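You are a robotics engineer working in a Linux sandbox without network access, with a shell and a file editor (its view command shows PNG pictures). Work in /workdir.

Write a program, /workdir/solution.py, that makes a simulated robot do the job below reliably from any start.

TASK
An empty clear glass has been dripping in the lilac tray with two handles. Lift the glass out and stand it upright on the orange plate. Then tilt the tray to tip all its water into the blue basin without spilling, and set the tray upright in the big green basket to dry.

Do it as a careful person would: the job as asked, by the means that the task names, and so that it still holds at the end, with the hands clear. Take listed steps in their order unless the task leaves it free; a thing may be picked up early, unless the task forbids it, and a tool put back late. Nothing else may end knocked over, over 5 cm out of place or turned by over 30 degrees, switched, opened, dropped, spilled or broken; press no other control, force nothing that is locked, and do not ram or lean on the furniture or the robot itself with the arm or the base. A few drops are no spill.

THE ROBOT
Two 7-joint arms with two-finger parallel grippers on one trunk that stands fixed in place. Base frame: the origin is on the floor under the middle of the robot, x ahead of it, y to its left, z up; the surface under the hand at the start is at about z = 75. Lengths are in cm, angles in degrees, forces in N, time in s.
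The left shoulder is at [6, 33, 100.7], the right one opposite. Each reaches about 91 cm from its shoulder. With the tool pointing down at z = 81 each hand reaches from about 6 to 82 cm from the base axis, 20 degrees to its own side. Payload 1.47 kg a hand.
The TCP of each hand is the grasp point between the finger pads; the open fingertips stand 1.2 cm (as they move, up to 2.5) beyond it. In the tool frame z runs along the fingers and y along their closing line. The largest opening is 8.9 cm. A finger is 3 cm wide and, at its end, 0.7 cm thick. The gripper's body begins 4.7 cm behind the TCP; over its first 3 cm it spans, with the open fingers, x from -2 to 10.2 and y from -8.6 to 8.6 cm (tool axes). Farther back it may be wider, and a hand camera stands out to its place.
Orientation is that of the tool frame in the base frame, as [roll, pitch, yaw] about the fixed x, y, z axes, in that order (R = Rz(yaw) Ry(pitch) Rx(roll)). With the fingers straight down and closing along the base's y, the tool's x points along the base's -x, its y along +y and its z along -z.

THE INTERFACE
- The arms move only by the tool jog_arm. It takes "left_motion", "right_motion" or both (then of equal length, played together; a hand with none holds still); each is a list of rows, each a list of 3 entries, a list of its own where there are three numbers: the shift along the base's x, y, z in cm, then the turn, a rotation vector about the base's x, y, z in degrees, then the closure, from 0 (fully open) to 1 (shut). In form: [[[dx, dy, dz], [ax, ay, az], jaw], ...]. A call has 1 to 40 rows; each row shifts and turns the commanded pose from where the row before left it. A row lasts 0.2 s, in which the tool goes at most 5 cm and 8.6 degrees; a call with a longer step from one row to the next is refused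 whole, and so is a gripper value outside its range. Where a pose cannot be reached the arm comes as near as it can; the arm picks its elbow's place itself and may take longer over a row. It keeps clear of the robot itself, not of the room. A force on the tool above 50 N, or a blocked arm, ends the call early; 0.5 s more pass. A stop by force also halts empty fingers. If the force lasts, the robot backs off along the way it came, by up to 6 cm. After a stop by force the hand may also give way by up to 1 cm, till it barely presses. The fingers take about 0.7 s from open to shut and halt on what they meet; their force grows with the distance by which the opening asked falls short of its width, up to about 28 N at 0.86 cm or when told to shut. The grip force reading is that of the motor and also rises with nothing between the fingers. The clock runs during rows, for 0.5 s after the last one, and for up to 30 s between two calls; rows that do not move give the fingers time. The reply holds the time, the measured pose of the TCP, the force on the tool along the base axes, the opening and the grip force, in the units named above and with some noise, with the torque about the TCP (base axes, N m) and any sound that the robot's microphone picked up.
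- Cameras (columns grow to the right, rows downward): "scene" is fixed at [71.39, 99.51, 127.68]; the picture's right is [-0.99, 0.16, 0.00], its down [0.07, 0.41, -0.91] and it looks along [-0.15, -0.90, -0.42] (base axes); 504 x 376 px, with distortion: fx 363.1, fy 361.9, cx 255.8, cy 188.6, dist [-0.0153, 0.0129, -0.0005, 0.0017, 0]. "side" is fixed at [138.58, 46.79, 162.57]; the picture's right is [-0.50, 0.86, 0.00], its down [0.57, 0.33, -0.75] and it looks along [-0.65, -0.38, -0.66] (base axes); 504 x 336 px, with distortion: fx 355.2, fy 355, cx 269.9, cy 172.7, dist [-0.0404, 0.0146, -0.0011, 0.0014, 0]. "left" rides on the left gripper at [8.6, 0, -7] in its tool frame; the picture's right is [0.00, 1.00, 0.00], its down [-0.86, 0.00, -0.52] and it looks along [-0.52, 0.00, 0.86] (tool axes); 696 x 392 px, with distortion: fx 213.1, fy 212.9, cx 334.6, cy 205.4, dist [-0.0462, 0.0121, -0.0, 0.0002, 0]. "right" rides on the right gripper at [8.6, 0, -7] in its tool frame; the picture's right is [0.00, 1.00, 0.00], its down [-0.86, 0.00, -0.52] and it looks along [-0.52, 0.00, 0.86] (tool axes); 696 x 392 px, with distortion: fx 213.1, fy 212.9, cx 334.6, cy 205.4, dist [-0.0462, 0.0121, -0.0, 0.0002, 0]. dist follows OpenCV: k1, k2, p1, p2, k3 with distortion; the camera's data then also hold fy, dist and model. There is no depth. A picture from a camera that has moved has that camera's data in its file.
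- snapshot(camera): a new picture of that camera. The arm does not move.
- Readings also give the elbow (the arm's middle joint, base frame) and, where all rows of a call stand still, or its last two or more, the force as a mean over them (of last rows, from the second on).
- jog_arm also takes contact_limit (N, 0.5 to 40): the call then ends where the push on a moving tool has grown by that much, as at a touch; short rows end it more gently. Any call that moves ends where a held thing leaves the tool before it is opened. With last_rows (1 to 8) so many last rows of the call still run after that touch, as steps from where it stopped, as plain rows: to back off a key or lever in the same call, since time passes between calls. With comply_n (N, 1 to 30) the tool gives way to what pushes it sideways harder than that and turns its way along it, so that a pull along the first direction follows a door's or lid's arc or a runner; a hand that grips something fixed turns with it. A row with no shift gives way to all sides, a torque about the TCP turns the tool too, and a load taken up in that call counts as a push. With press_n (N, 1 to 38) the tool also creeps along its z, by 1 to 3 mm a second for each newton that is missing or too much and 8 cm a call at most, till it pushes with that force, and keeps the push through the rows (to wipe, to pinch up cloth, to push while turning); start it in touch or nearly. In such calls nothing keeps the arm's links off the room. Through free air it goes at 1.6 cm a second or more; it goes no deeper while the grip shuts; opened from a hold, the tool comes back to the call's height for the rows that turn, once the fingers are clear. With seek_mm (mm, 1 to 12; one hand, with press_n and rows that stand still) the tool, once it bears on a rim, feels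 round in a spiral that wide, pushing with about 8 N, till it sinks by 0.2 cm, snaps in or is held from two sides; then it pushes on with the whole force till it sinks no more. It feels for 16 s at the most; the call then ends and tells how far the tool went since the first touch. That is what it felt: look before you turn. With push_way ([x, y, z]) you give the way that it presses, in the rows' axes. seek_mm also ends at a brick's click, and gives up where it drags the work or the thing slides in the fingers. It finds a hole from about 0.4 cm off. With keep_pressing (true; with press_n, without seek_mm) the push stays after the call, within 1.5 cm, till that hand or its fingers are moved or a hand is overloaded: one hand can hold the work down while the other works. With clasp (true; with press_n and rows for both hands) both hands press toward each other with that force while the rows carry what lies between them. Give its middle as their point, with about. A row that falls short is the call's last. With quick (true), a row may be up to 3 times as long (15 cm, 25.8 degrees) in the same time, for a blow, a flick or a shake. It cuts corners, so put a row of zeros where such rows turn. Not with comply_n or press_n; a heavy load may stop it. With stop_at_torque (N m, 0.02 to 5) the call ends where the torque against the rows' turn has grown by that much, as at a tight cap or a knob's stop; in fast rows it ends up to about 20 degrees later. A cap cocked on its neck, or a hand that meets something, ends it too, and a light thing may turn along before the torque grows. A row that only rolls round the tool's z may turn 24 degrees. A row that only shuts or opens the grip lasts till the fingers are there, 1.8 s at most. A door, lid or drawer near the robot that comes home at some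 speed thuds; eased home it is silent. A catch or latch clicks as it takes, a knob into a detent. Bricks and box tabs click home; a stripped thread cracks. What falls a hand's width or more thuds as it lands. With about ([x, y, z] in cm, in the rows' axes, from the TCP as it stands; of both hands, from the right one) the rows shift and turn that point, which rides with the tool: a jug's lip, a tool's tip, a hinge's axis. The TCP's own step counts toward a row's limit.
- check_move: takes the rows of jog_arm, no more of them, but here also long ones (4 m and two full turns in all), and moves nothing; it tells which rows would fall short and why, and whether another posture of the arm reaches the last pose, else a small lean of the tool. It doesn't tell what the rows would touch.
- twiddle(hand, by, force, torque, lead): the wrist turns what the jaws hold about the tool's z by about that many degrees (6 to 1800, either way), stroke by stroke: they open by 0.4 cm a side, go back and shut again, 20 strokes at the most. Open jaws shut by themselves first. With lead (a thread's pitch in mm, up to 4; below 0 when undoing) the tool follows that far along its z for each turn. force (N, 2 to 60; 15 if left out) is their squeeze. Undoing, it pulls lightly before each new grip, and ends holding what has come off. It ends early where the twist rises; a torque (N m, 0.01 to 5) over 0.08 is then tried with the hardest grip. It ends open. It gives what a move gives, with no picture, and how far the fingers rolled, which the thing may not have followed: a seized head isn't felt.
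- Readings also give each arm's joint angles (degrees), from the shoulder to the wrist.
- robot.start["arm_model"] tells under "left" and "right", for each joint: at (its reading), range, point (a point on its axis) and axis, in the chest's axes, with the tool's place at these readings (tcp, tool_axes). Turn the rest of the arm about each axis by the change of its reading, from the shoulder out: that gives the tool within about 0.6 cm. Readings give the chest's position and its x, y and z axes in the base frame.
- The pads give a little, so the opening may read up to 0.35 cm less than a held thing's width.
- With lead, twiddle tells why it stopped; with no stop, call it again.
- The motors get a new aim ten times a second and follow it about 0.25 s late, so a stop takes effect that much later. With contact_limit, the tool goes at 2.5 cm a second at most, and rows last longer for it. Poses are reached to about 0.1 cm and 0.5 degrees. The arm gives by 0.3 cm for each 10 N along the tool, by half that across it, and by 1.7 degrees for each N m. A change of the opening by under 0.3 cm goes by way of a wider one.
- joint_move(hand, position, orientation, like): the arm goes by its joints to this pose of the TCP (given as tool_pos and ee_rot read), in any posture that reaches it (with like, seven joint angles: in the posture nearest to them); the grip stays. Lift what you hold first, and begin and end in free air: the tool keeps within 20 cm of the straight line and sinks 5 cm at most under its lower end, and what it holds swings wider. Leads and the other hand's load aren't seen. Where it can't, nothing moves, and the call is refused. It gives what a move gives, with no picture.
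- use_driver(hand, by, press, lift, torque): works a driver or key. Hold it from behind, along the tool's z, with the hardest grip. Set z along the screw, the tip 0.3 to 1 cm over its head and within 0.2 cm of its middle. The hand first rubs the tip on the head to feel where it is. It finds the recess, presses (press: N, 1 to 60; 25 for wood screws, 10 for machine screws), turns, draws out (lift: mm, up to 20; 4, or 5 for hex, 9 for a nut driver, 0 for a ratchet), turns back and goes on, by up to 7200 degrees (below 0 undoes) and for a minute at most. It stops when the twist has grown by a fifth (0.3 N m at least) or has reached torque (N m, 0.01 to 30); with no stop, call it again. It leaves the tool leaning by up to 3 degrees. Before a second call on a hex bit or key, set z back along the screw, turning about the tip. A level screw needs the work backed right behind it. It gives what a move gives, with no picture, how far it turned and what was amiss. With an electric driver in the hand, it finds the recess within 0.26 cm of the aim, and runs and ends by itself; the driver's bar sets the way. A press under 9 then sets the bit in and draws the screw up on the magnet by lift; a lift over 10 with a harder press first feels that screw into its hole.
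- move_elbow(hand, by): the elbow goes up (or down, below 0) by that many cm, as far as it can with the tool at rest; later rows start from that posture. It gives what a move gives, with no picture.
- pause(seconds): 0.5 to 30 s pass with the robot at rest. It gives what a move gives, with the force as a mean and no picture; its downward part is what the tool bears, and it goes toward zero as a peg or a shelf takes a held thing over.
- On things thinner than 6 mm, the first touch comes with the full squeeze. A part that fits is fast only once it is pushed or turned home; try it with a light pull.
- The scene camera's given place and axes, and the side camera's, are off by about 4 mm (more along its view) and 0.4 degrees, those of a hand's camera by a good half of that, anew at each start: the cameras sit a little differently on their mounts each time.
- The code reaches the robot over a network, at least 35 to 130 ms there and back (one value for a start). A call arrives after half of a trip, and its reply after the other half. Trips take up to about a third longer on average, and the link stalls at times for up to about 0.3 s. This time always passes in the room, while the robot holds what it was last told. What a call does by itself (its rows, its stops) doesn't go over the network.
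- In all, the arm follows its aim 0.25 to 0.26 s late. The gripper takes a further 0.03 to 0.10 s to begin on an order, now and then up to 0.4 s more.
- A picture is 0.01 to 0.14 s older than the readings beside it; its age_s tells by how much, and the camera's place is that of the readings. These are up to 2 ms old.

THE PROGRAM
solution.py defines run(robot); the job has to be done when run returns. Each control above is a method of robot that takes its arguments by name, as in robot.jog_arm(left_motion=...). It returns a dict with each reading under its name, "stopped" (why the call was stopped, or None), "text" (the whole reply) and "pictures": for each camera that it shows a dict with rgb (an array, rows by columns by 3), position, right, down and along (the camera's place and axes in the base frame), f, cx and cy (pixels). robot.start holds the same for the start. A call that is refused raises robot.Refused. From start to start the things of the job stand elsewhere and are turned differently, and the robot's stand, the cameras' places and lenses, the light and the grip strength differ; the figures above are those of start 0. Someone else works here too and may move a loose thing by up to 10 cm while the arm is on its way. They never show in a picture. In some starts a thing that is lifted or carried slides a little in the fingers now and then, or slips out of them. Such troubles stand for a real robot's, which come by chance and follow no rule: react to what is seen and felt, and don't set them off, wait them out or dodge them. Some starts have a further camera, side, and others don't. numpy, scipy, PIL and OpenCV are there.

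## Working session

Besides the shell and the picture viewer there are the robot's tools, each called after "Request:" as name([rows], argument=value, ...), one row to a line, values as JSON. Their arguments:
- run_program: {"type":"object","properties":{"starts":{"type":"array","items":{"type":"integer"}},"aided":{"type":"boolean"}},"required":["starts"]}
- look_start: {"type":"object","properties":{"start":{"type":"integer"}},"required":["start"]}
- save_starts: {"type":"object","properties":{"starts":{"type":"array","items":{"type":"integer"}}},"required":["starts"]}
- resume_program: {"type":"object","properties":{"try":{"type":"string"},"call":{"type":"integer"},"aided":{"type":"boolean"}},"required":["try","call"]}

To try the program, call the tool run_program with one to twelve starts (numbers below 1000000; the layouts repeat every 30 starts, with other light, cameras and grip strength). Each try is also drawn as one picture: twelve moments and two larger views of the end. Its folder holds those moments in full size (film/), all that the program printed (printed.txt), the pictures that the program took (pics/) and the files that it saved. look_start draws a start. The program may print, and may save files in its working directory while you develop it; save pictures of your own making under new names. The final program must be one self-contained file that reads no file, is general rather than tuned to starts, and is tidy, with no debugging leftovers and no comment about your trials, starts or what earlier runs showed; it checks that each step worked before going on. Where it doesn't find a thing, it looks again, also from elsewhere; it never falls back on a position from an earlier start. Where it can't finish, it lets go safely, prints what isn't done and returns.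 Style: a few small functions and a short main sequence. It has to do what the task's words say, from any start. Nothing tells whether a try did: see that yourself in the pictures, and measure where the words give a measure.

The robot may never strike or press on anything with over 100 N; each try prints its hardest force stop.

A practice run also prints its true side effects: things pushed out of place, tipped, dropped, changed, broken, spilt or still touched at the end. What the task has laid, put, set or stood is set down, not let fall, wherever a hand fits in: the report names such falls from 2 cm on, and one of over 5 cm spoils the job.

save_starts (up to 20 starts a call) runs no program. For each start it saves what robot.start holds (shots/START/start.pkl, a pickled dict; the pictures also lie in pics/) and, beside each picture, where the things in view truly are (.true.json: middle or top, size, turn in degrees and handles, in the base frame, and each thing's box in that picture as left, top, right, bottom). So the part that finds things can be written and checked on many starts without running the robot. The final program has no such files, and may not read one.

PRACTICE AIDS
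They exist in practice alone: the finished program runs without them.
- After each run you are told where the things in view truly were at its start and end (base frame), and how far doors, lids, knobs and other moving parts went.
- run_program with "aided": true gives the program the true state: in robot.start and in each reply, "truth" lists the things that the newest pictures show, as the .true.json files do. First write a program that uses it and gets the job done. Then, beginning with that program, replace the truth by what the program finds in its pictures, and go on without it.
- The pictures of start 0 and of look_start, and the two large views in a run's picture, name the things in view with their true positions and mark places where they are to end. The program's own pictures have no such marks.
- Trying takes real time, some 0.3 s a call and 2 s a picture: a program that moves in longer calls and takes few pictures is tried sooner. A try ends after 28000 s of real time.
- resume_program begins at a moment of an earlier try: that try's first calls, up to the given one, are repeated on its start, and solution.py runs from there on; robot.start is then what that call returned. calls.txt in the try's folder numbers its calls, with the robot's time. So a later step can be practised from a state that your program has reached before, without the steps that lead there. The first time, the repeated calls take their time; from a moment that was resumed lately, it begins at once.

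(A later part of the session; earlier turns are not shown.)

View /workdir/dev/v/m1.png

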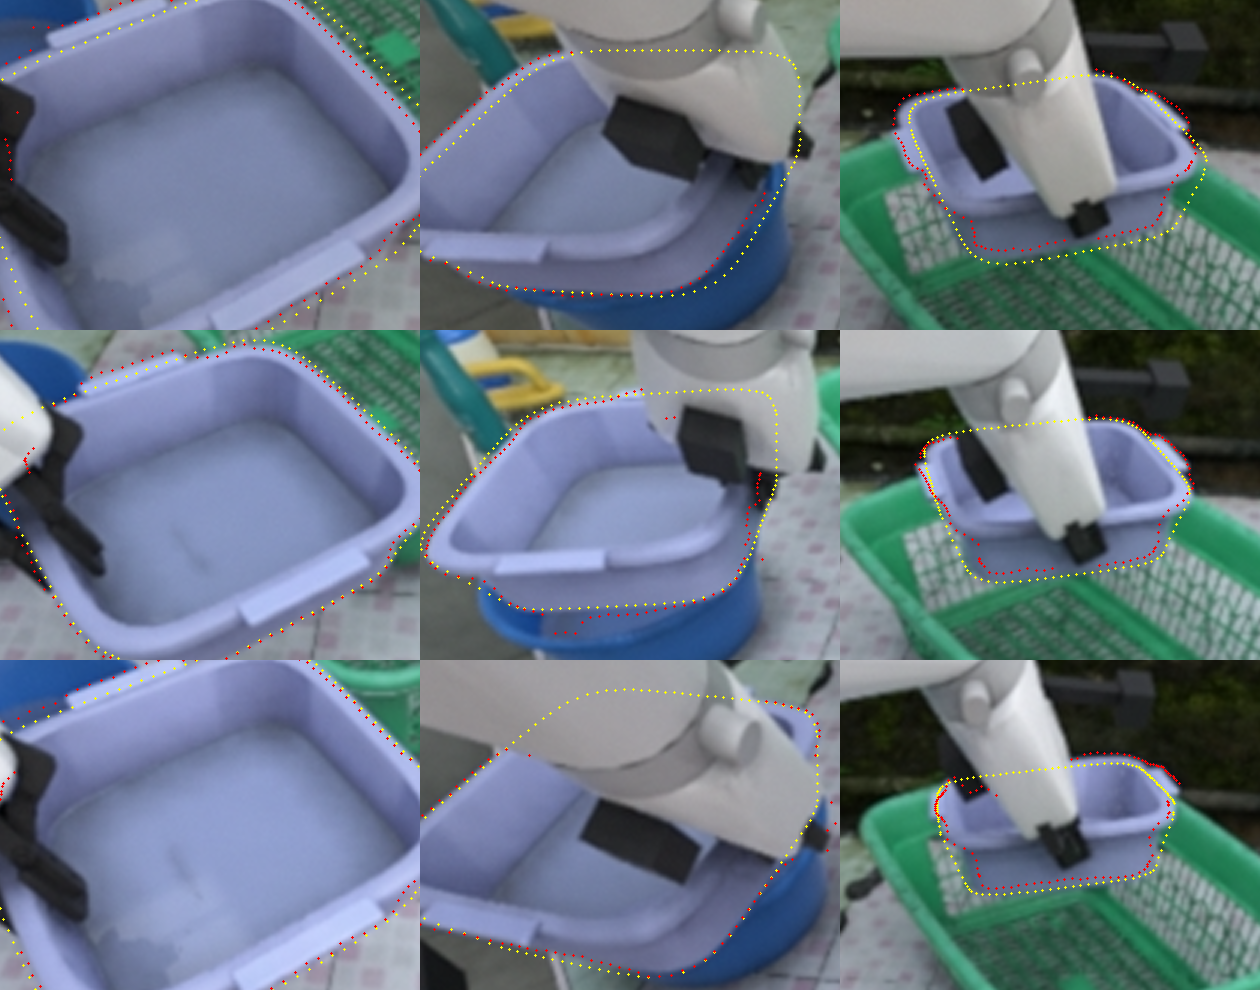

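```bash
cd /workdir; cat -n dev/final.py | sed -n 1,330p
```

```text
     1	"""Stand the glass on the plate, tip the tray's water into the basin, set the tray in the basket.
     2	
     3	The right hand moves the glass and then keeps watch; the left hand moves the tray.
     4	Lengths are in cm and angles in degrees. A pose is a 4 x 4 matrix in the base frame.
     5	"""
     6	import cv2
     7	import numpy as np
     8	from scipy.spatial.transform import Rotation
     9	
    10	
    11	class Trouble(Exception):
    12	    """A step did not work out."""
    13	
    14	
    15	# ---------------------------------------------------------------- geometry
    16	
    17	def turn(axis, degrees):
    18	    return Rotation.from_euler(axis, degrees, degrees=True).as_matrix()
    19	
    20	
    21	def pose(place=(0, 0, 0), axes=np.eye(3)):
    22	    return np.vstack([np.c_[axes, place], [0, 0, 0, 1.0]])
    23	
    24	
    25	def apply(frame, points):
    26	    return np.asarray(points) @ frame[:3, :3].T + frame[:3, 3]
    27	
    28	
    29	def shifted(frame, by):
    30	    return pose(frame[:3, 3] + by, frame[:3, :3])
    31	
    32	
    33	def unit(vectors):
    34	    return vectors / (np.linalg.norm(vectors, axis=-1, keepdims=True) + 1e-9)
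    35	
    36	
    37	def bearing(vector):
    38	    return np.degrees(np.arctan2(vector[1], vector[0]))
    39	
    40	
    41	def tilt(frame):
    42	    return np.degrees(np.arccos(np.clip(frame[2, 2], -1, 1)))
    43	
    44	
    45	def apart(a, b):
    46	    return np.linalg.norm(a[:2, 3] - b[:2, 3])
    47	
    48	
    49	def gap(a, b):
    50	    """The shift and the rotation vector that lead from pose a to pose b."""
    51	    return b[:3, 3] - a[:3, 3], Rotation.from_matrix(b[:3, :3] @ a[:3, :3].T).as_rotvec(degrees=True)
    52	
    53	
    54	def between(a, b, step, swing):
    55	    """Evenly spaced poses from a (left out) to b."""
    56	    shift, spin = gap(a, b)
    57	    count = int(max(np.linalg.norm(shift) / step, np.linalg.norm(spin) / swing) * 0.999) + 1
    58	    return [pose(a[:3, 3] + part * shift, Rotation.from_rotvec(part * spin, degrees=True).as_matrix() @ a[:3, :3])
    59	            for part in np.arange(1, count + 1) / count]
    60	
    61	
    62	def aim(heading, lean, roll=0):
    63	    """Tool axes with the fingers down, leaning towards the heading, and the camera on that side."""
    64	    return turn('z', heading) @ turn('x', roll) @ turn('y', -lean) @ np.diag([1.0, -1.0, -1.0])
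    65	
    66	
    67	def ring(half_x, half_y, z, power=2, count=72):
    68	    """Points on a level ellipse, which a higher power makes squarer."""
    69	    angles = np.linspace(0, 2 * np.pi, count, endpoint=False)
    70	    cos, sin = np.cos(angles), np.sin(angles)
    71	    radius = (abs(cos) ** power + abs(sin) ** power) ** (-1 / power)
    72	    return np.c_[half_x * radius * cos, half_y * radius * sin, np.full(count, z)]
    73	
    74	
    75	def outside(points, half_x, half_y, corner):
    76	    """Level distance of points from a rectangle with round corners; negative within it."""
    77	    x, y = abs(points[..., 0]) - half_x + corner, abs(points[..., 1]) - half_y + corner
    78	    return np.hypot(x.clip(0), y.clip(0)) + np.minimum(np.maximum(x, y), 0) - corner
    79	
    80	
    81	def plane(xs, ys, z):
    82	    return np.stack(np.broadcast_arrays(xs[:, None], ys, z), -1)
    83	
    84	
    85	# ---------------------------------------------------------------- the things and the robot
    86	
    87	class Thing:
    88	    """Shape (rings, the rim first) and colour of a thing. Its frame lies on the table under its middle."""
    89	
    90	    def __init__(self, name, rings, hue=None, chroma=None, yaws=(0,), enough=0.35):
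    91	        self.name, self.hue, self.chroma, self.yaws, self.enough = name, hue, chroma, yaws, enough
    92	        self.rim, self.points = rings[0], np.vstack(rings)
    93	        self.half_x, self.half_y, self.height = self.points.max(0)
    94	        self.corner = (self.half_x + self.half_y - self.rim[:, :2].sum(1).max()) / (2 - 2 ** 0.5)
    95	
    96	
    97	GLASS = Thing('glass', [ring(3.8, 3.8, 9.6), ring(3.3, 3.3, 0.4)], enough=0.6)
    98	PLATE = Thing('plate', [ring(11.3, 11.3, 2.8)], -50, 0.25, enough=0.28)
    99	BASIN = Thing('basin', [ring(14, 14, 10.4), ring(11.2, 11.2, 0.8)], 146, 0.4, enough=0.25)
   100	TRAY = Thing('tray', [ring(11.15, 11.15, 5.8, 5.3), ring(11.15, 11.15, 5.1, 5.3), ring(9.7, 9.7, 0.3, 5.3)],
   101	             105, 0.1, range(-45, 45, 10), enough=0.28)
   102	BASKET = Thing('basket', [ring(19.2, 27.1, 16.5, 5.3), ring(13.9, 21.4, 1, 6.5)],
   103	               201, 0.4, range(-90, 90, 6), enough=0.4)
   104	
   105	TABLE = 75.0
   106	UP = np.array([0, 0, 1.0])
   107	BASKET_FLOOR = 0.7
   108	HANDLES = np.array([[x, y, 6.0] for x in (-11.7, 11.7) for y in (-3, -1, 1, 3)])
   109	SPOUT = np.array([8.75, 8.75, 6.1])
   110	TRAY_GRIP = pose([0, -10.05, 4.6], aim(0, 25, 19))
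   111	GLASS_GRIP = pose([0.7, 0, 7.2], aim(0, 20))
   112	
   113	SHOULDER = {'left': np.array([6, 33, 100.7]), 'right': np.array([6, -33, 100.7])}
   114	WRIST_REACH = 64.9
   115	OPENING = 8.9
   116	CAMERA = np.array([8.6, 0, -7])
   117	HAND = np.vstack([ring(1.5, 3, 2.5, 6, 8), ring(1.3, 6.3, -4.5, 6, 8), ring(2.8, 5.2, -8, 4, 16),
   118	                  ring(3.6, 4.8, -13, 3, 16), ring(3.8, 3.9, -18, 2, 16),
   119	                  [[x, y, z] for y in (-1.5, 1.5) for x, z in ((-5.6, -7.8), (-5.6, -12), (10.8, -8))]])
   120	LOOKOUTS = {'left': [pose([45, 36, 114], aim(-60, 40)), pose([68, 28, 114], aim(0, 45)),
   121	                     pose([55, 12, 118], aim(-40, 35))],
   122	            'right': [pose([52, -26, 116], aim(55, 65)), pose([50, -30, 116], aim(15, 35)),
   123	                      pose([50, -14, 118], aim(55, 35))]}
   124	
   125	
   126	# ---------------------------------------------------------------- seeing
   127	
   128	class View:
   129	    """A picture whose colours can be read at points of the room; what the own hand hides is NaN."""
   130	
   131	    def __init__(self, picture, white=None):
   132	        self.picture = picture
   133	        self.place = np.array(picture['position'], float)
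   134	        self.axes = np.array([picture[key] for key in ('right', 'down', 'along')], float)
   135	        self.logs = np.log(cv2.GaussianBlur(np.float32(picture['rgb']), (0, 0), 0.8) + 12)
   136	        rows, columns = np.indices(self.logs.shape[:2])
   137	        near_fingers = (rows > picture['cy']) & (abs(columns - picture['cx']) < 120 + rows - picture['cy'])
   138	        dark = cv2.dilate(np.uint8(self.logs.max(2) < np.log(75)), np.ones((5, 5))) > 0
   139	        self.logs[dark & near_fingers | (rows > 0.9 * len(rows))] = np.nan
   140	        self.white = self.table_colour() if white is None else white
   141	
   142	    def colours(self, points):
   143	        """Logarithms of red, green and blue at a grid of points."""
   144	        local = (points - self.place) @ self.axes.T
   145	        flat = local[..., :2] / local[..., 2:].clip(0.01)
   146	        square, lens = (flat ** 2).sum(-1, keepdims=True).clip(0, 9), self.picture
   147	        flat = flat * (1 + lens['dist'][0] * square + lens['dist'][1] * square ** 2)
   148	        pixels = (flat * [lens['f'], lens['fy']] + [lens['cx'], lens['cy']]).clip(-9, 9999)
   149	        return cv2.remap(self.logs, np.float32(pixels), None, cv2.INTER_LINEAR, borderValue=(np.nan,) * 3)
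   150	
   151	    def table_colour(self):
   152	        seen = self.colours(plane(np.arange(35, 95.0), np.arange(-40, 30.0), TABLE)).reshape(-1, 3)
   153	        seen = seen[(seen.mean(1) > np.nanmedian(seen.mean(1)) - 0.3) & (seen.max(1) < np.log(260))]
   154	        white = np.zeros(3)
   155	        for share in (70, 50):
   156	            off_colour = (seen - white).std(1)
   157	            white = np.median(seen[off_colour <= np.percentile(off_colour, share)], axis=0)
   158	        return white
   159	
   160	    def likeness(self, thing, points):
   161	        """How much the points look like the thing. The clear glass only darkens what lies behind it."""
   162	        seen = self.colours(points)
   163	        if thing.hue is None:
   164	            return -seen.max(-1) / 0.3
   165	        red, green, blue = np.moveaxis(seen - self.white, -1, 0)
   166	        tint = (red - green + 1j * (blue - green)) * np.exp(-1j * np.radians(thing.hue)) / thing.chroma
   167	        return np.clip(tint.real - 3 * (abs(tint.imag) - 0.25).clip(0) - 0.2, 0, 1)
   168	
   169	    def overexposed(self, points):
   170	        return self.colours(points)[..., 2] > np.log(262)
   171	
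   172	
   173	def guesses(view, thing, around, reach):
   174	    """The few poses on the table at which the picture best shows the thing's rim."""
   175	    cell, pad = (0.25 if thing is GLASS else 1.0), 35
   176	    steps = np.arange(-reach - pad * cell, reach + pad * cell, cell)
   177	    grid = plane(steps + around[0], steps + around[1], TABLE + thing.height)
   178	    plan, size, scores = view.likeness(thing, grid), len(steps) - 2 * pad, []
   179	    for yaw in thing.yaws:
   180	        rim = (thing.rim @ turn('z', yaw).T)[:, :2] / cell + pad
   181	        out = 1.2 * unit(np.roll(rim, -1, 0) - np.roll(rim, 1, 0)) @ [[0, -1], [1, 0]]
   182	        scores.append(sum(np.nan_to_num(plan[a:a + size, b:b + size] - plan[c:c + size, d:d + size]).clip(-1, 1)
   183	                          for a, b, c, d in np.c_[rim - out, rim + out].round().astype(int)))
   184	    best, which = np.float32(np.max(scores, 0)), np.argmax(scores, 0)
   185	    peaks = sorted(map(tuple, np.argwhere(best == cv2.dilate(best, np.ones((5, 5))))), key=lambda at: -best[at])
   186	    return [pose([*grid[i + pad, j + pad, :2], TABLE], turn('z', thing.yaws[which[i, j]])) for i, j in peaks[:6]]
   187	
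   188	
   189	def outline(view, thing, frame, count=120):
   190	    """Points on the thing's silhouette at that pose, and the way outward from each."""
   191	    points = apply(frame, thing.points)
   192	    local = (points - view.place) @ view.axes.T
   193	    hull = cv2.convexHull(np.float32(local[:, :2] / local[:, 2:].clip(0.5)), returnPoints=False).ravel()
   194	    loop = points[np.r_[hull, hull[0]]]
   195	    way = np.r_[0, np.cumsum(np.linalg.norm(np.diff(loop, axis=0), axis=1))]
   196	    edge = np.stack([np.interp(np.arange(count) / count * way[-1], way, line) for line in loop.T], -1)
   197	    out = unit(np.cross(np.roll(edge, -1, 0) - np.roll(edge, 1, 0), edge - view.place))
   198	    return edge, out * np.sign(((edge - points.mean(0)) * out).sum(1, keepdims=True))
   199	
   200	
   201	def edges(view, thing, frame, span):
   202	    """The silhouette, how far outward of each point the likeness falls off most, and by how much.
   203	
   204	    Where the tray's pale rim is overexposed, the wall just within stands in for it.
   205	    """
   206	    edge, out = outline(view, thing, frame)
   207	    steps = np.linspace(-1.4, 1.4, 57) * span
   208	    lines = edge[:, None] + out[:, None] * steps[:, None]
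   209	    likeness = view.likeness(thing, lines)
   210	    if thing is TRAY:
   211	        within = np.nan_to_num(view.likeness(thing, lines - 1.3 * out[:, None]))
   212	        likeness = np.maximum(likeness, within * view.overexposed(lines))
   213	    sums = np.cumsum(likeness, 1)
   214	    falls = np.nan_to_num(2 * sums[:, 8:-8] - sums[:, :-16] - sums[:, 16:]) / 8
   215	    return edge, out, steps[8:-8][falls.argmax(1)] + 0.025 * span, falls.max(1) * ~np.isnan(sums[:, -1])
   216	
   217	
   218	def fit(views, thing, frame, pivot=None):
   219	    """Pull a pose onto the edges in the pictures; gives it and the share of the outlines that agrees.
   220	
   221	    The thing stays flat on the table, unless a pivot is given about which it may swing.
   222	    """
   223	    stiffness = np.array([1e-3, 1e-3, 1e6, 1e9, 1e9, 1] if pivot is None else STIFF)
   224	    pivot, moved = frame[:3, 3] if pivot is None else pivot, np.zeros(6)
   225	    for span in np.array([3, 2, 1.2, 0.8, 0.8]) * (0.6 if thing is GLASS else 1):
   226	        edge, out, offsets, falls = map(np.concatenate, zip(*(edges(view, thing, frame, span) for view in views)))
   227	        effect, step = np.c_[out, np.cross(edge - pivot, out)], np.zeros(6)
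   228	        for _ in range(5):
   229	            misses = (offsets - effect @ step) / (0.45 * span)
   230	            weighted = effect.T * np.clip(2 * falls - 0.3, 0, 1) / (1 + misses ** 2) ** 2
   231	            step = np.linalg.solve(weighted @ effect + np.diag(stiffness), weighted @ offsets - stiffness * moved)
   232	        frame = pose(pivot + step[:3], Rotation.from_rotvec(step[3:]).as_matrix()) @ pose(-pivot) @ frame
   233	        pivot, moved = pivot + step[:3], moved + step
   234	    overflows = np.concatenate([overflow(view, thing, frame) for view in views])
   235	    return frame, np.where(overflows, -1, (falls > 0.25) & (abs(misses) < 1)).mean()
   236	
   237	
   238	def overflow(view, thing, frame):
   239	    """Where along the silhouette the thing's colour goes on beyond it."""
   240	    edge, out = outline(view, thing, frame)
   241	    beyond = view.likeness(thing, edge[:, None] + out[:, None] * np.linspace(1.5, 3.5, 9)[:, None])
   242	    return np.nan_to_num(beyond).mean(1) > 0.3
   243	
   244	STIFF = [2, 2, 2, 14, 14, 14]
   245	
   246	def with_handles_aside(view, tray):
   247	    """The tray's pose with its handles along x and the wall at -y facing the left arm."""
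   248	    def merit(frame):
   249	        handles = np.nan_to_num(view.likeness(TRAY, apply(frame, HANDLES)[None], glare=True)).mean()
   250	        return handles + 0.1 * frame[0, 1]
   251	    return max((tray @ pose(axes=turn('z', yaw)) for yaw in (0, 90, 180, 270)), key=merit)
   252	
   253	
   254	def finger_offset(view, tool):
   255	    """How far along the closing line the picture shows the open fingers off their true middle."""
   256	    ys, zs = np.arange(2, 7, 0.02), np.arange(-2, 0.5, 0.05)
   257	    pads = [ys[np.isnan(view.colours(apply(tool, plane(zs, side * ys, -1.5)[..., ::-1]))[..., 0]).argmax(1)]
   258	            for side in (1, -1)]
   259	    plausible = abs(pads[0] + pads[1] - OPENING) < 0.8
   260	    return np.median((pads[0] - pads[1])[plausible]) / 2 if plausible.any() else 0.0
   261	
   262	
   263	# ---------------------------------------------------------------- moving
   264	
   265	class Arm:
   266	    """One arm, with its camera and what it holds."""
   267	
   268	    def __init__(self, robot, side):
   269	        self.robot, self.side = robot, side
   270	        self.white = View(robot.start['pictures'][side]).white
   271	        self.jaw, self.load, self.hold, self.source = 0.0, None, None, None
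   272	        self.read(robot.start)
   273	        self.target = self.pose
   274	
   275	    def read(self, reply):
   276	        self.pose = pose(reply[self.side + '_tool_pos'], turn('xyz', reply[self.side + '_ee_rot']))
   277	        self.width, self.stopped = reply[self.side + '_grip_width'], reply.get('stopped')
   278	
   279	    def look(self):
   280	        reply = self.robot.snapshot(camera=self.side)
   281	        return View(reply['pictures'][self.side], self.white)
   282	
   283	    def rows(self, path):
   284	        return [[*(part.tolist() for part in gap(a, b)), self.jaw] for a, b in zip([self.target, *path], path)]
   285	
   286	    def reaches(self, *path):
   287	        return 'short' not in self.robot.check_move(**{self.side + '_motion': self.rows(path)})['text']
   288	
   289	    def attempt(self, *path, step=3.5, swing=7.0, **limits):
   290	        """Go through the poses; tells whether the hand arrived."""
   291	        rows = self.rows([p for a, b in zip([self.target, *path], path) for p in between(a, b, step, swing)])
   292	        for first in range(0, len(rows), 40):
   293	            self.read(self.robot.jog_arm(**{self.side + '_motion': rows[first:first + 40]}, **limits))
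   294	            if self.stopped:
   295	                break
   296	        shift, spin = map(np.linalg.norm, gap(self.pose, path[-1]))
   297	        arrived = not self.stopped and shift < 1 and spin < 3
   298	        self.target = path[-1] if arrived else self.pose
   299	        if self.load and not self.grips():
   300	            lost, self.load = self.load, None
   301	            raise Trouble(f'the {lost.name} slipped out of the fingers')
   302	        return arrived
   303	
   304	    def move(self, *path, **how):
   305	        if not self.attempt(*path, **how):
   306	            raise Trouble(f'the {self.side} hand did not get through: {self.stopped or "out of reach"}')
   307	
   308	    def rise(self, height):
   309	        if self.target[2, 3] < TABLE + height:
   310	            self.attempt(shifted(self.target, (TABLE + height - self.target[2, 3]) * UP), step=2)
   311	
   312	    def set_jaw(self, jaw):
   313	        self.jaw = jaw
   314	        self.read(self.robot.jog_arm(**{self.side + '_motion': self.rows([self.target])}))
   315	
   316	    def grips(self):
   317	        return self.width > OPENING * (1 - self.jaw) + 0.6
   318	
   319	    def grasp(self, thing, frame, jaw):
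   320	        self.set_jaw(jaw)
   321	        if not self.grips():
   322	            raise Trouble(f'the fingers missed the {thing.name}')
   323	        self.load, self.hold, self.source = thing, np.linalg.inv(frame) @ self.target, frame
   324	
   325	    def release(self):
   326	        self.set_jaw(0.0 if self.load is GLASS else 0.68)
   327	        self.load = None
   328	
   329	    def lower_onto(self, frame):
   330	        """Lower the load until it touches; gives how far above that pose this was."""
```

```bash
cd /workdir; cat -n dev/final.py | sed -n 330,700p; cat dev/trace_tail.py; cat dev/mk.sh; ls dev runs | head -150 | tr '\n' ' '
```

```text
   330	        """Lower the load until it touches; gives how far above that pose this was."""
   331	        goal = frame @ self.hold
   332	        self.attempt(shifted(goal, -1.8 * UP), step=0.25, contact_limit=3)
   333	        return self.pose[2, 3] - goal[2, 3]
   334	
   335	    def outward(self, frame):
   336	        return unit((frame[:3, 3] - SHOULDER[self.side]) * [1, 1, 0])
   337	
   338	
   339	def overhead(place, axes, height):
   340	    """The hand's pose that puts its camera this high over a place on the table."""
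   341	    return pose(np.array([*place[:2], TABLE + height]) - axes @ CAMERA, axes)
   342	
   343	
   344	class Room:
   345	    """The two arms, and where each thing was last seen."""
   346	
   347	    def __init__(self, robot):
   348	        self.robot, self.at = robot, {}
   349	        self.left, self.right = Arm(robot, 'left'), Arm(robot, 'right')
   350	
   351	    def spot(self, thing, view):
   352	        """Look for a coloured thing in a picture and note its pose; tells whether it is there."""
   353	        known = self.at.get(thing)
   354	        tries = guesses(view, thing, (65, 0), 70) + ([] if known is None else [known])
   355	        frame, share = max((fit(view, thing, guess) for guess in tries), key=lambda result: result[1])
   356	        if share >= thing.enough:
   357	            if thing is TRAY:
   358	                frame = with_handles_aside(view, frame) if known is None else \
   359	                    max((frame @ pose(axes=turn('z', yaw)) for yaw in (0, 90, 180, 270)), key=lambda f: f[:3, 0] @ known[:3, 0])
   360	            self.at[thing] = frame
   361	        return share >= thing.enough
   362	
   363	    def find(self, thing, arm):
   364	        """Look for a thing from where the arm is, then from the lookouts of the free arms."""
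   365	        if self.spot(thing, arm.look()):
   366	            return self.at[thing]
   367	        for helper in (arm, self.left if arm is self.right else self.right):
   368	            if helper.load is None:
   369	                helper.rise(35)
   370	                for lookout in LOOKOUTS[helper.side]:
   371	                    helper.move(lookout)
   372	                    if self.spot(thing, helper.look()):
   373	                        helper.move(LOOKOUTS[helper.side][0])
   374	                        return self.at[thing]
   375	                helper.move(LOOKOUTS[helper.side][0])
   376	        raise Trouble(f'the {thing.name} was not found')
   377	
   378	    def reach_for(self, thing, go, eye, tolerance):
   379	        """Go to a thing, and again as long as the eye then sees it somewhere else."""
   380	        for _ in range(4):
   381	            known = self.at[thing]
   382	            go(known)
   383	            if not self.spot(thing, eye.look()):
   384	                self.find(thing, eye)
   385	            elif displacement(thing, known, self.at[thing]) < tolerance:
   386	                return known
   387	        raise Trouble(f'the {thing.name} could not be made out from near')
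   388	
   389	    def low_path(self, arm, frames, margin):
   390	        """Hand poses that take the load through the frames, raised just enough to pass over everything."""
   391	        body = np.vstack([arm.load.points, apply(arm.hold, HAND)])
   392	        points = np.array([apply(frame, body) for frame in frames])
   393	        floor = np.zeros(points.shape[:2])
   394	        for thing, frame in self.at.items():
   395	            if thing is not arm.load:
   396	                over = outside(apply(np.linalg.inv(frame), points), thing.half_x, thing.half_y, thing.corner) < 1.5
   397	                floor = np.maximum(floor, over * thing.height)
   398	        needs = (TABLE + floor + margin - points[..., 2]).max(1).clip(0)
   399	        steps = np.arange(len(frames))
   400	        lifts = (needs - 1.5 * abs(steps[:, None] - steps)).max(1)
   401	        return [shifted(frame, lift * UP) @ arm.hold for frame, lift in zip(frames, lifts)]
   402	
   403	    def carry(self, arm, goal, margin):
   404	        """Carry the load, level and low, to above a pose."""
   405	        start = arm.target @ np.linalg.inv(arm.hold)
   406	        start = pose(start[:3, 3], turn('z', bearing(start[:3, 0])))
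   407	        arm.move(*self.low_path(arm, [start, *between(start, goal, 1.5, 5)], margin), step=2.2, swing=6)
   408	
   409	
   410	def displacement(thing, a, b):
   411	    """How far the thing's rim lies off at pose b from where it lies at pose a."""
   412	    return np.linalg.norm(apply(a, thing.rim)[:, None] - apply(b, thing.rim), axis=2).min(1).max()
   413	
   414	
   415	# ---------------------------------------------------------------- the glass
   416	
   417	def facing(arm, frame):
   418	    """The pose of a round thing, turned the way that suits the arm."""
   419	    return pose(frame[:3, 3], turn('z', bearing(arm.outward(frame)) + 22))
   420	
   421	
   422	def find_glass(room, places):
   423	    """Look straight down around each place in turn; from there the upright glass shows as a dark ring."""
   424	    arm = room.right
   425	    for frame in places:
   426	        for _ in range(3):
   427	            arm.move(overhead(frame[:3, 3], (facing(arm, frame) @ GLASS_GRIP)[:3, :3], 30.5))
   428	            view, centre = arm.look(), frame
   429	            frame, share = max((fit(view, GLASS, guess) for guess in guesses(view, GLASS, centre[:2, 3], 9)),
   430	                               key=lambda result: result[1])
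   431	            if apart(frame, centre) < 1.5:
   432	                if share >= GLASS.enough:
   433	                    return facing(arm, frame)
   434	                break
   435	    raise Trouble('the glass was not found standing upright')
   436	
   437	
   438	def pick_glass(room):
   439	    arm = room.right
   440	    places = [room.find(TRAY, arm), room.at[PLATE]]
   441	    if arm.hold is not None:
   442	        places.insert(0, arm.target @ np.linalg.inv(arm.hold))
   443	    arm.rise(20)
   444	    arm.set_jaw(0.0)
   445	    rough = find_glass(room, places)
   446	    arm.move(shifted(rough @ GLASS_GRIP, 5.8 * UP))
   447	    view = arm.look()
   448	    view.place -= finger_offset(view, arm.pose) * arm.pose[:3, 1]
   449	    glass, share = fit(view, GLASS, rough)
   450	    if share < 0.45 or apart(glass, rough) > 1.2:
   451	        raise Trouble('the glass is no longer between the fingers')
   452	    glass = pose(glass[:3, 3], rough[:3, :3])
   453	    grip = glass @ GLASS_GRIP
   454	    arm.attempt(shifted(grip, 5 * UP), grip, step=0.5, contact_limit=4)
   455	    if arm.pose[2, 3] > grip[2, 3] + 1:
   456	        raise Trouble('the fingers met something on the way down to the glass')
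   457	    arm.grasp(GLASS, glass, 0.3)
   458	
   459	
   460	def stand_glass(room):
   461	    arm = room.right
   462	    if arm.load is None:
   463	        pick_glass(room)
   464	    room.reach_for(PLATE, lambda plate: room.carry(arm, facing(arm, plate), 2.0), arm, 1.0)
   465	    place = facing(arm, room.at[PLATE])
   466	    arm.move(shifted(place @ arm.hold, 3 * UP), step=1, contact_limit=3)
   467	    arm.lower_onto(place)
   468	    arm.release()
   469	    arm.rise(15)
   470	    room.at[GLASS] = find_glass(room, [place])
   471	    room.spot(PLATE, arm.look())
   472	    if apart(room.at[GLASS], room.at[PLATE]) > 2.5:
   473	        del room.at[GLASS]
   474	        raise Trouble('the glass does not stand in the middle of the plate')
   475	    arm.move(LOOKOUTS['right'][0])
   476	
   477	
   478	# ---------------------------------------------------------------- the tray
   479	
   480	def check_hold(arm, eye):
   481	    """See how the tray lies in the fingers, since it may sag or slide; gives its pose."""
   482	    tray, share = fit(eye.look(), TRAY, arm.pose @ np.linalg.inv(arm.hold), pinch=arm.pose[:3, 3] + UP)
   483	    if share < TRAY.enough:
   484	        raise Trouble('the tray is not seen in the hand')
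   485	    if eye is arm:
   486	        arm.hold = np.linalg.inv(tray) @ arm.pose
   487	    return tray
   488	
   489	
   490	def pick_tray(room):
   491	    """Pinch the middle of the nearer wall that has no handle, and draw the tray free."""
   492	    arm = room.left
   493	    arm.rise(25)
   494	    arm.set_jaw(0.5)
   495	    room.find(TRAY, room.right)
   496	    room.reach_for(TRAY, lambda tray: arm.move(tray @ pose([0, 0, 20]) @ TRAY_GRIP), arm, 2.0)
   497	    room.reach_for(TRAY, lambda tray: arm.move(tray @ pose([0, -2.2, 7]) @ TRAY_GRIP), arm, 1.8)
   498	    tray = room.at[TRAY]
   499	    arm.move(tray @ TRAY_GRIP, step=0.5, contact_limit=4)
   500	    arm.grasp(TRAY, tray, 1.0)
   501	    arm.move(tray @ pose([0, -1, 2]) @ arm.hold, tray @ pose([0, -4, 3.5]) @ arm.hold, step=1)
   502	    check_hold(arm, arm)
   503	    arm.rise(18.3)
   504	
   505	
   506	def pouring(basin, way, tip):
   507	    """The tray's pose when it is tipped that far over its corner, towards the way, into the basin."""
   508	    axes = turn('z', way)
   509	    spout = basin[:3, 3] - 2.5 * axes[:, 0] + (BASIN.height + 3) * UP
   510	    return pose(spout, axes @ turn('y', tip) @ turn('z', -45)) @ pose(-SPOUT)
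   511	
   512	
   513	def pour_path(room, basin, way, tips):
   514	    return room.low_path(room.left, [pouring(basin, way, tip) for tip in tips], 3.3)
   515	
   516	
   517	def empty_tray(room):
   518	    arm = room.left
   519	    if arm.load is None:
   520	        pick_tray(room)
   521	    way = bearing(arm.outward(room.at[BASIN])) + 90
   522	
   523	    def present(basin):
   524	        if tilt(arm.target @ np.linalg.inv(arm.hold)) < 20:
   525	            room.carry(arm, shifted(pouring(basin, way, 0), 6.4 * UP), 3.3)
   526	            check_hold(arm, arm)
   527	        arm.move(*pour_path(room, basin, way, range(0, 31, 3)), step=2.2, swing=4)
   528	
   529	    room.reach_for(BASIN, present, room.right, 2.0)
   530	    basin = room.at[BASIN]
   531	    arm.move(*pour_path(room, basin, way, [*range(32, 66, 2), *range(66, 107, 5)]), step=2.2, swing=6)
   532	    room.robot.pause(seconds=3)
   533	    tipped = tilt(check_hold(arm, room.right))
   534	    arm.move(*pour_path(room, basin, way, range(105, -1, -7)), swing=8)
   535	    if tipped < 92:
   536	        raise Trouble('the tray was not tipped far enough')
   537	
   538	
   539	def basket_room(points, basket):
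   540	    """How far points are from the basket's sloping walls, or from its rim if they are above it."""
   541	    local = apply(np.linalg.inv(basket), points)
   542	    height = local[..., 2].clip(BASKET_FLOOR, BASKET.height) - BASKET_FLOOR
   543	    inside = -outside(local, 13.4 + 0.235 * height, 20.5 + 0.28 * height, 4 + 0.1 * height)
   544	    above = local[..., 2] - BASKET.height
   545	    return np.where(above > 0, np.hypot(np.where(inside > 0, inside, np.minimum(inside + 2.2, 0)), above), inside)
   546	
   547	
   548	def berth(arm, basket):
   549	    """The tray's pose on the basket's floor that leaves most room for tray, hand and wrist, within reach."""
   550	    offsets = plane(np.arange(-4, 4.1, 0.25), np.arange(-9, 9.1), BASKET_FLOOR).reshape(-1, 3)
   551	    places, shoulder, options = apply(basket, offsets), SHOULDER[arm.side], []
   552	    for yaw in range(-75, 30, 5):
   553	        hand = pose(axes=turn('z', yaw)) @ arm.hold
   554	        body = np.vstack([np.vstack([TRAY.points[::3], HANDLES * 1.04]) @ turn('z', yaw).T, apply(hand, HAND)])
   555	        along, flange = hand[:3, 2], places + apply(hand, [0, 0, -24.7])
   556	        inward = unit(np.cross(np.cross(along, shoulder - flange), along))
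   557	        wrist, across = flange + 7.6 * inward, np.cross(inward, along)
   558	        spare = np.min([basket_room(places[:, None] + body, basket).min(1),
   559	                        *(basket_room(wrist + side * across, basket) - 4.6 for side in (-3, 0, 3)),
   560	                        basket_room(flange + 3.5 * (along + inward), basket) - 3.2,
   561	                        3 * (WRIST_REACH - np.linalg.norm(wrist - shoulder, axis=1))], 0)
   562	        merit = np.minimum(spare, 2.5) - 0.04 * np.linalg.norm(offsets[:, :2], axis=1) - 0.003 * abs(yaw)
   563	        options.append((merit.max(), pose(places[merit.argmax()], turn('z', yaw))))
   564	    return max(options, key=lambda option: option[0])[1]
   565	
   566	
   567	def stow_tray(room):
   568	    arm = room.left
   569	    if arm.load is None:
   570	        pick_tray(room)
   571	    back = -arm.outward(room.at[BASKET])
   572	    basket = room.reach_for(BASKET, lambda basket: room.carry(arm, shifted(berth(arm, basket), 3 * back + 19 * UP), 3.3),
   573	                            room.right, 1.8)
   574	    check_hold(arm, arm)
   575	    place = berth(arm, basket)
   576	    goal = place @ arm.hold
   577	    arm.move(shifted(goal, 3 * back + 19 * UP))
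   578	    if not arm.attempt(shifted(goal, back + 11 * UP), shifted(goal, 3.5 * UP), step=1, contact_limit=5) \
   579	            or arm.lower_onto(place) > 1.5:
   580	        arm.move(shifted(goal, back + 11 * UP), shifted(goal, 3 * back + 19 * UP), step=1)
   581	        raise Trouble('the tray caught on something in the basket')
   582	    arm.release()
   583	    arm.move(shifted(arm.target, 5 * UP), shifted(goal, 3 * back + 16 * UP), step=1)
   584	    arm.move(pose([*(place[:3, 3] + 14 * back)[:2], TABLE + 31], aim(0, 45)))
   585	    tray, share = fit(arm.look(), TRAY, place)
   586	    if share < TRAY.enough or apart(tray, place) > 4:
   587	        raise Trouble('the tray does not stand flat in the basket')
   588	
   589	
   590	# ---------------------------------------------------------------- the job
   591	
   592	def survey(room):
   593	    left = room.left
   594	    room.find(PLATE, room.right)
   595	    left.move(LOOKOUTS['left'][0])
   596	    for thing in (TRAY, BASIN, BASKET):
   597	        room.find(thing, left)
   598	    room.reach_for(BASKET, lambda basket: left.move(
   599	        overhead(basket[:3, 3] - 16 * left.outward(basket), aim(0, 45), 50)), left, 3.0)
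   600	
   601	
   602	def persist(step, room, tries=4):
   603	    """Run a step, and start it afresh from the state it left if it goes wrong."""
   604	    for tries_left in reversed(range(tries)):
   605	        try:
   606	            return step(room)
   607	        except (Trouble, room.robot.Refused) as why:
   608	            if not tries_left:
   609	                raise Trouble(why) from why
   610	            print(f'Trying again: {why}.')
   611	
   612	
   613	def let_go(room, arm):
   614	    """Put what the arm holds back where it was taken from, and lift the hand clear."""
   615	    try:
   616	        if arm.load:
   617	            room.carry(arm, arm.source, 3.3)
   618	            arm.lower_onto(arm.source)
   619	            arm.release()
   620	        arm.rise(30)
   621	    except (Trouble, room.robot.Refused) as why:
   622	        print(f'The {arm.side} hand could not be cleared: {why}.')
   623	
   624	
   625	def run(robot):
   626	    room = Room(robot)
   627	    steps = [(survey, 'finding the things'), (stand_glass, 'standing the glass on the plate'),
   628	             (empty_tray, 'emptying the tray into the basin'), (stow_tray, 'setting the tray in the basket')]
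   629	    for index, (step, _) in enumerate(steps):
   630	        try:
   631	            persist(step, room)
   632	        except Trouble as why:
   633	            let_go(room, room.right)
   634	            let_go(room, room.left)
   635	            print(f'Gave up because {why}. Not done: {"; ".join(name for _, name in steps[index:])}.')
   636	            return
   637	    print('Done: the glass stands on the plate and the emptied tray in the basket.')


# ======== practice only ========
_run = run
def run(robot):
    import pickle, sys, time, traceback
    np.set_printoptions(precision=2, suppress=True, linewidth=200)
    out = open('trace.txt', 'w'); LOG = []; MOVES = []; last = {'r': robot.start}
    def who():
        names = [f.name for f in traceback.extract_stack() if f.filename == _run.__code__.co_filename]
        return '/'.join(n for n in names if n not in ('run', 'persist', 'who', 'call', '<lambda>', 'move', 'attempt', 'look', '<genexpr>', 'traced', 'say'))
    def say(*a): print(*a, file=out, flush=True)
    class Proxy:
        start, Refused = robot.start, robot.Refused
        def __getattr__(self, name):
            def call(**k):
                r = getattr(robot, name)(**k)
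                if name == 'check_move':
                    say('      check', who(), r['text'][:150].replace('\n', ' ')); return r
                if name == 'snapshot':
                    last['truth'] = {t['name']: t for t in r.get('truth', [])}
                    LOG.append(dict(tag=who(), cam=k['camera'], pic=r['pictures'][k['camera']], truth=last['truth'],
                                    poses={s: pose(last['r'][s + '_tool_pos'], turn('xyz', last['r'][s + '_ee_rot'])) for s in ('left', 'right')}))
                    return r
                MOVES.append(dict(name=name, k=k, tag=who(), before={a: b for a, b in last['r'].items() if a.startswith(('left', 'right'))}, after={a: b for a, b in r.items() if a.startswith(('left', 'right', 'stopped', 'text', 't')) and a != 'truth'}))
                last['r'] = r
                s = 'left' if 'left_motion' in k or k.get('hand') == 'left' or name == 'pause' else 'right'
                say('%5.1f' % r['t'], s[0], who(), len(k.get(s + '_motion', [])), np.array(r[s + '_tool_pos']), 'F', r[s + '_ft_force'], 'w', r[s + '_grip_width'],
                    'q', np.round(r[s + '_joint angles']).astype(int).tolist(), (r['stopped'] or '')[:90],
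                    *[l[:120] for l in r['text'].split('\n') if 'sound' in l or 'heard' in l or 'short' in l])
                return r
            return call
    NAME = {'glass': 'tumbler', 'plate': 'deep plate', 'basin': 'rinsing basin', 'tray': 'deep tray', 'basket': 'basket'}
    global fit
    plain, best = fit, {}
    def traced(view, thing, frame, pinch=None):
        T, n = plain(view, thing, frame, pinch)
        key = (len(LOG), thing.name)
        if n > best.get(key, (-9,))[0]: best[key] = (n, T, who(), last.get('truth', {}).get(NAME[thing.name]))
        return T, n
    fit = traced
    try:
        _run(Proxy())
    finally:
        fit = plain
        for (k, name), (n, T, w, t) in best.items():
            e = '' if not t else 'err %s tilt %s' % (apply(T, [0, 0, 3.1 * (name == 'tray')])[:2 + (name == 'tray')] - t.get('centre', t.get('top'))[:2 + (name == 'tray')], t.get('tilt'))
            say('FIT', k - 1, LOG[k - 1]['cam'][0], w, name, 'n %.2f' % n, T[:3, 3], 'yaw %.0f tilt %.1f' % (bearing(T[:3, 0]), tilt(T)), e)
        for e in LOG: e['pic'] = dict(e['pic'])
        pickle.dump(LOG, open('log.pkl', 'wb')); pickle.dump(dict(moves=MOVES, model=robot.start['arm_model']), open('moves.pkl', 'wb'))
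cd /workdir/dev; cat final.py trace_tail.py > ../solution.py; python -m pyflakes final.py 2>/dev/null; python -c "import final"
dev: aided.py base.py colstat.py common.py data.py drawheld.py drawsee.py ds.py ev1.py ev2.py ev3.py ev4.py evheld.py evsee.py final.py final_v1.py fing.py kin.py mk.sh mont.py plan0.py prof.py prof2.py px.py see.py shape.py show.py showlog.py sim.py sim2.py sim3.py summ.py summ.sh trace_tail.py v viewfit.py worst.py  runs: 003_start0 004_start0 005_start0 006_start6 007_start0 008_start1 008_start10 008_start11 008_start12 008_start2 008_start3 008_start4 008_start5 008_start6 008_start7 008_start8 008_start9 009_start13 009_start14 009_start15 009_start16 009_start17 009_start18 009_start19 009_start20 009_start21 009_start22 009_start23 009_start7 010_start17 011_start24 012_start24 013_start30 013_start31 013_start32 013_start33 013_start34 013_start35 013_start36 013_start37 013_start38 013_start39 014_start35 014_start38 014_start40 014_start41 014_start42 014_start43 014_start44 014_start45 014_start46 014_start47 014_start48 014_start49 015_start50 015_start51 015_start52 015_start53 015_start54 015_start55 
```

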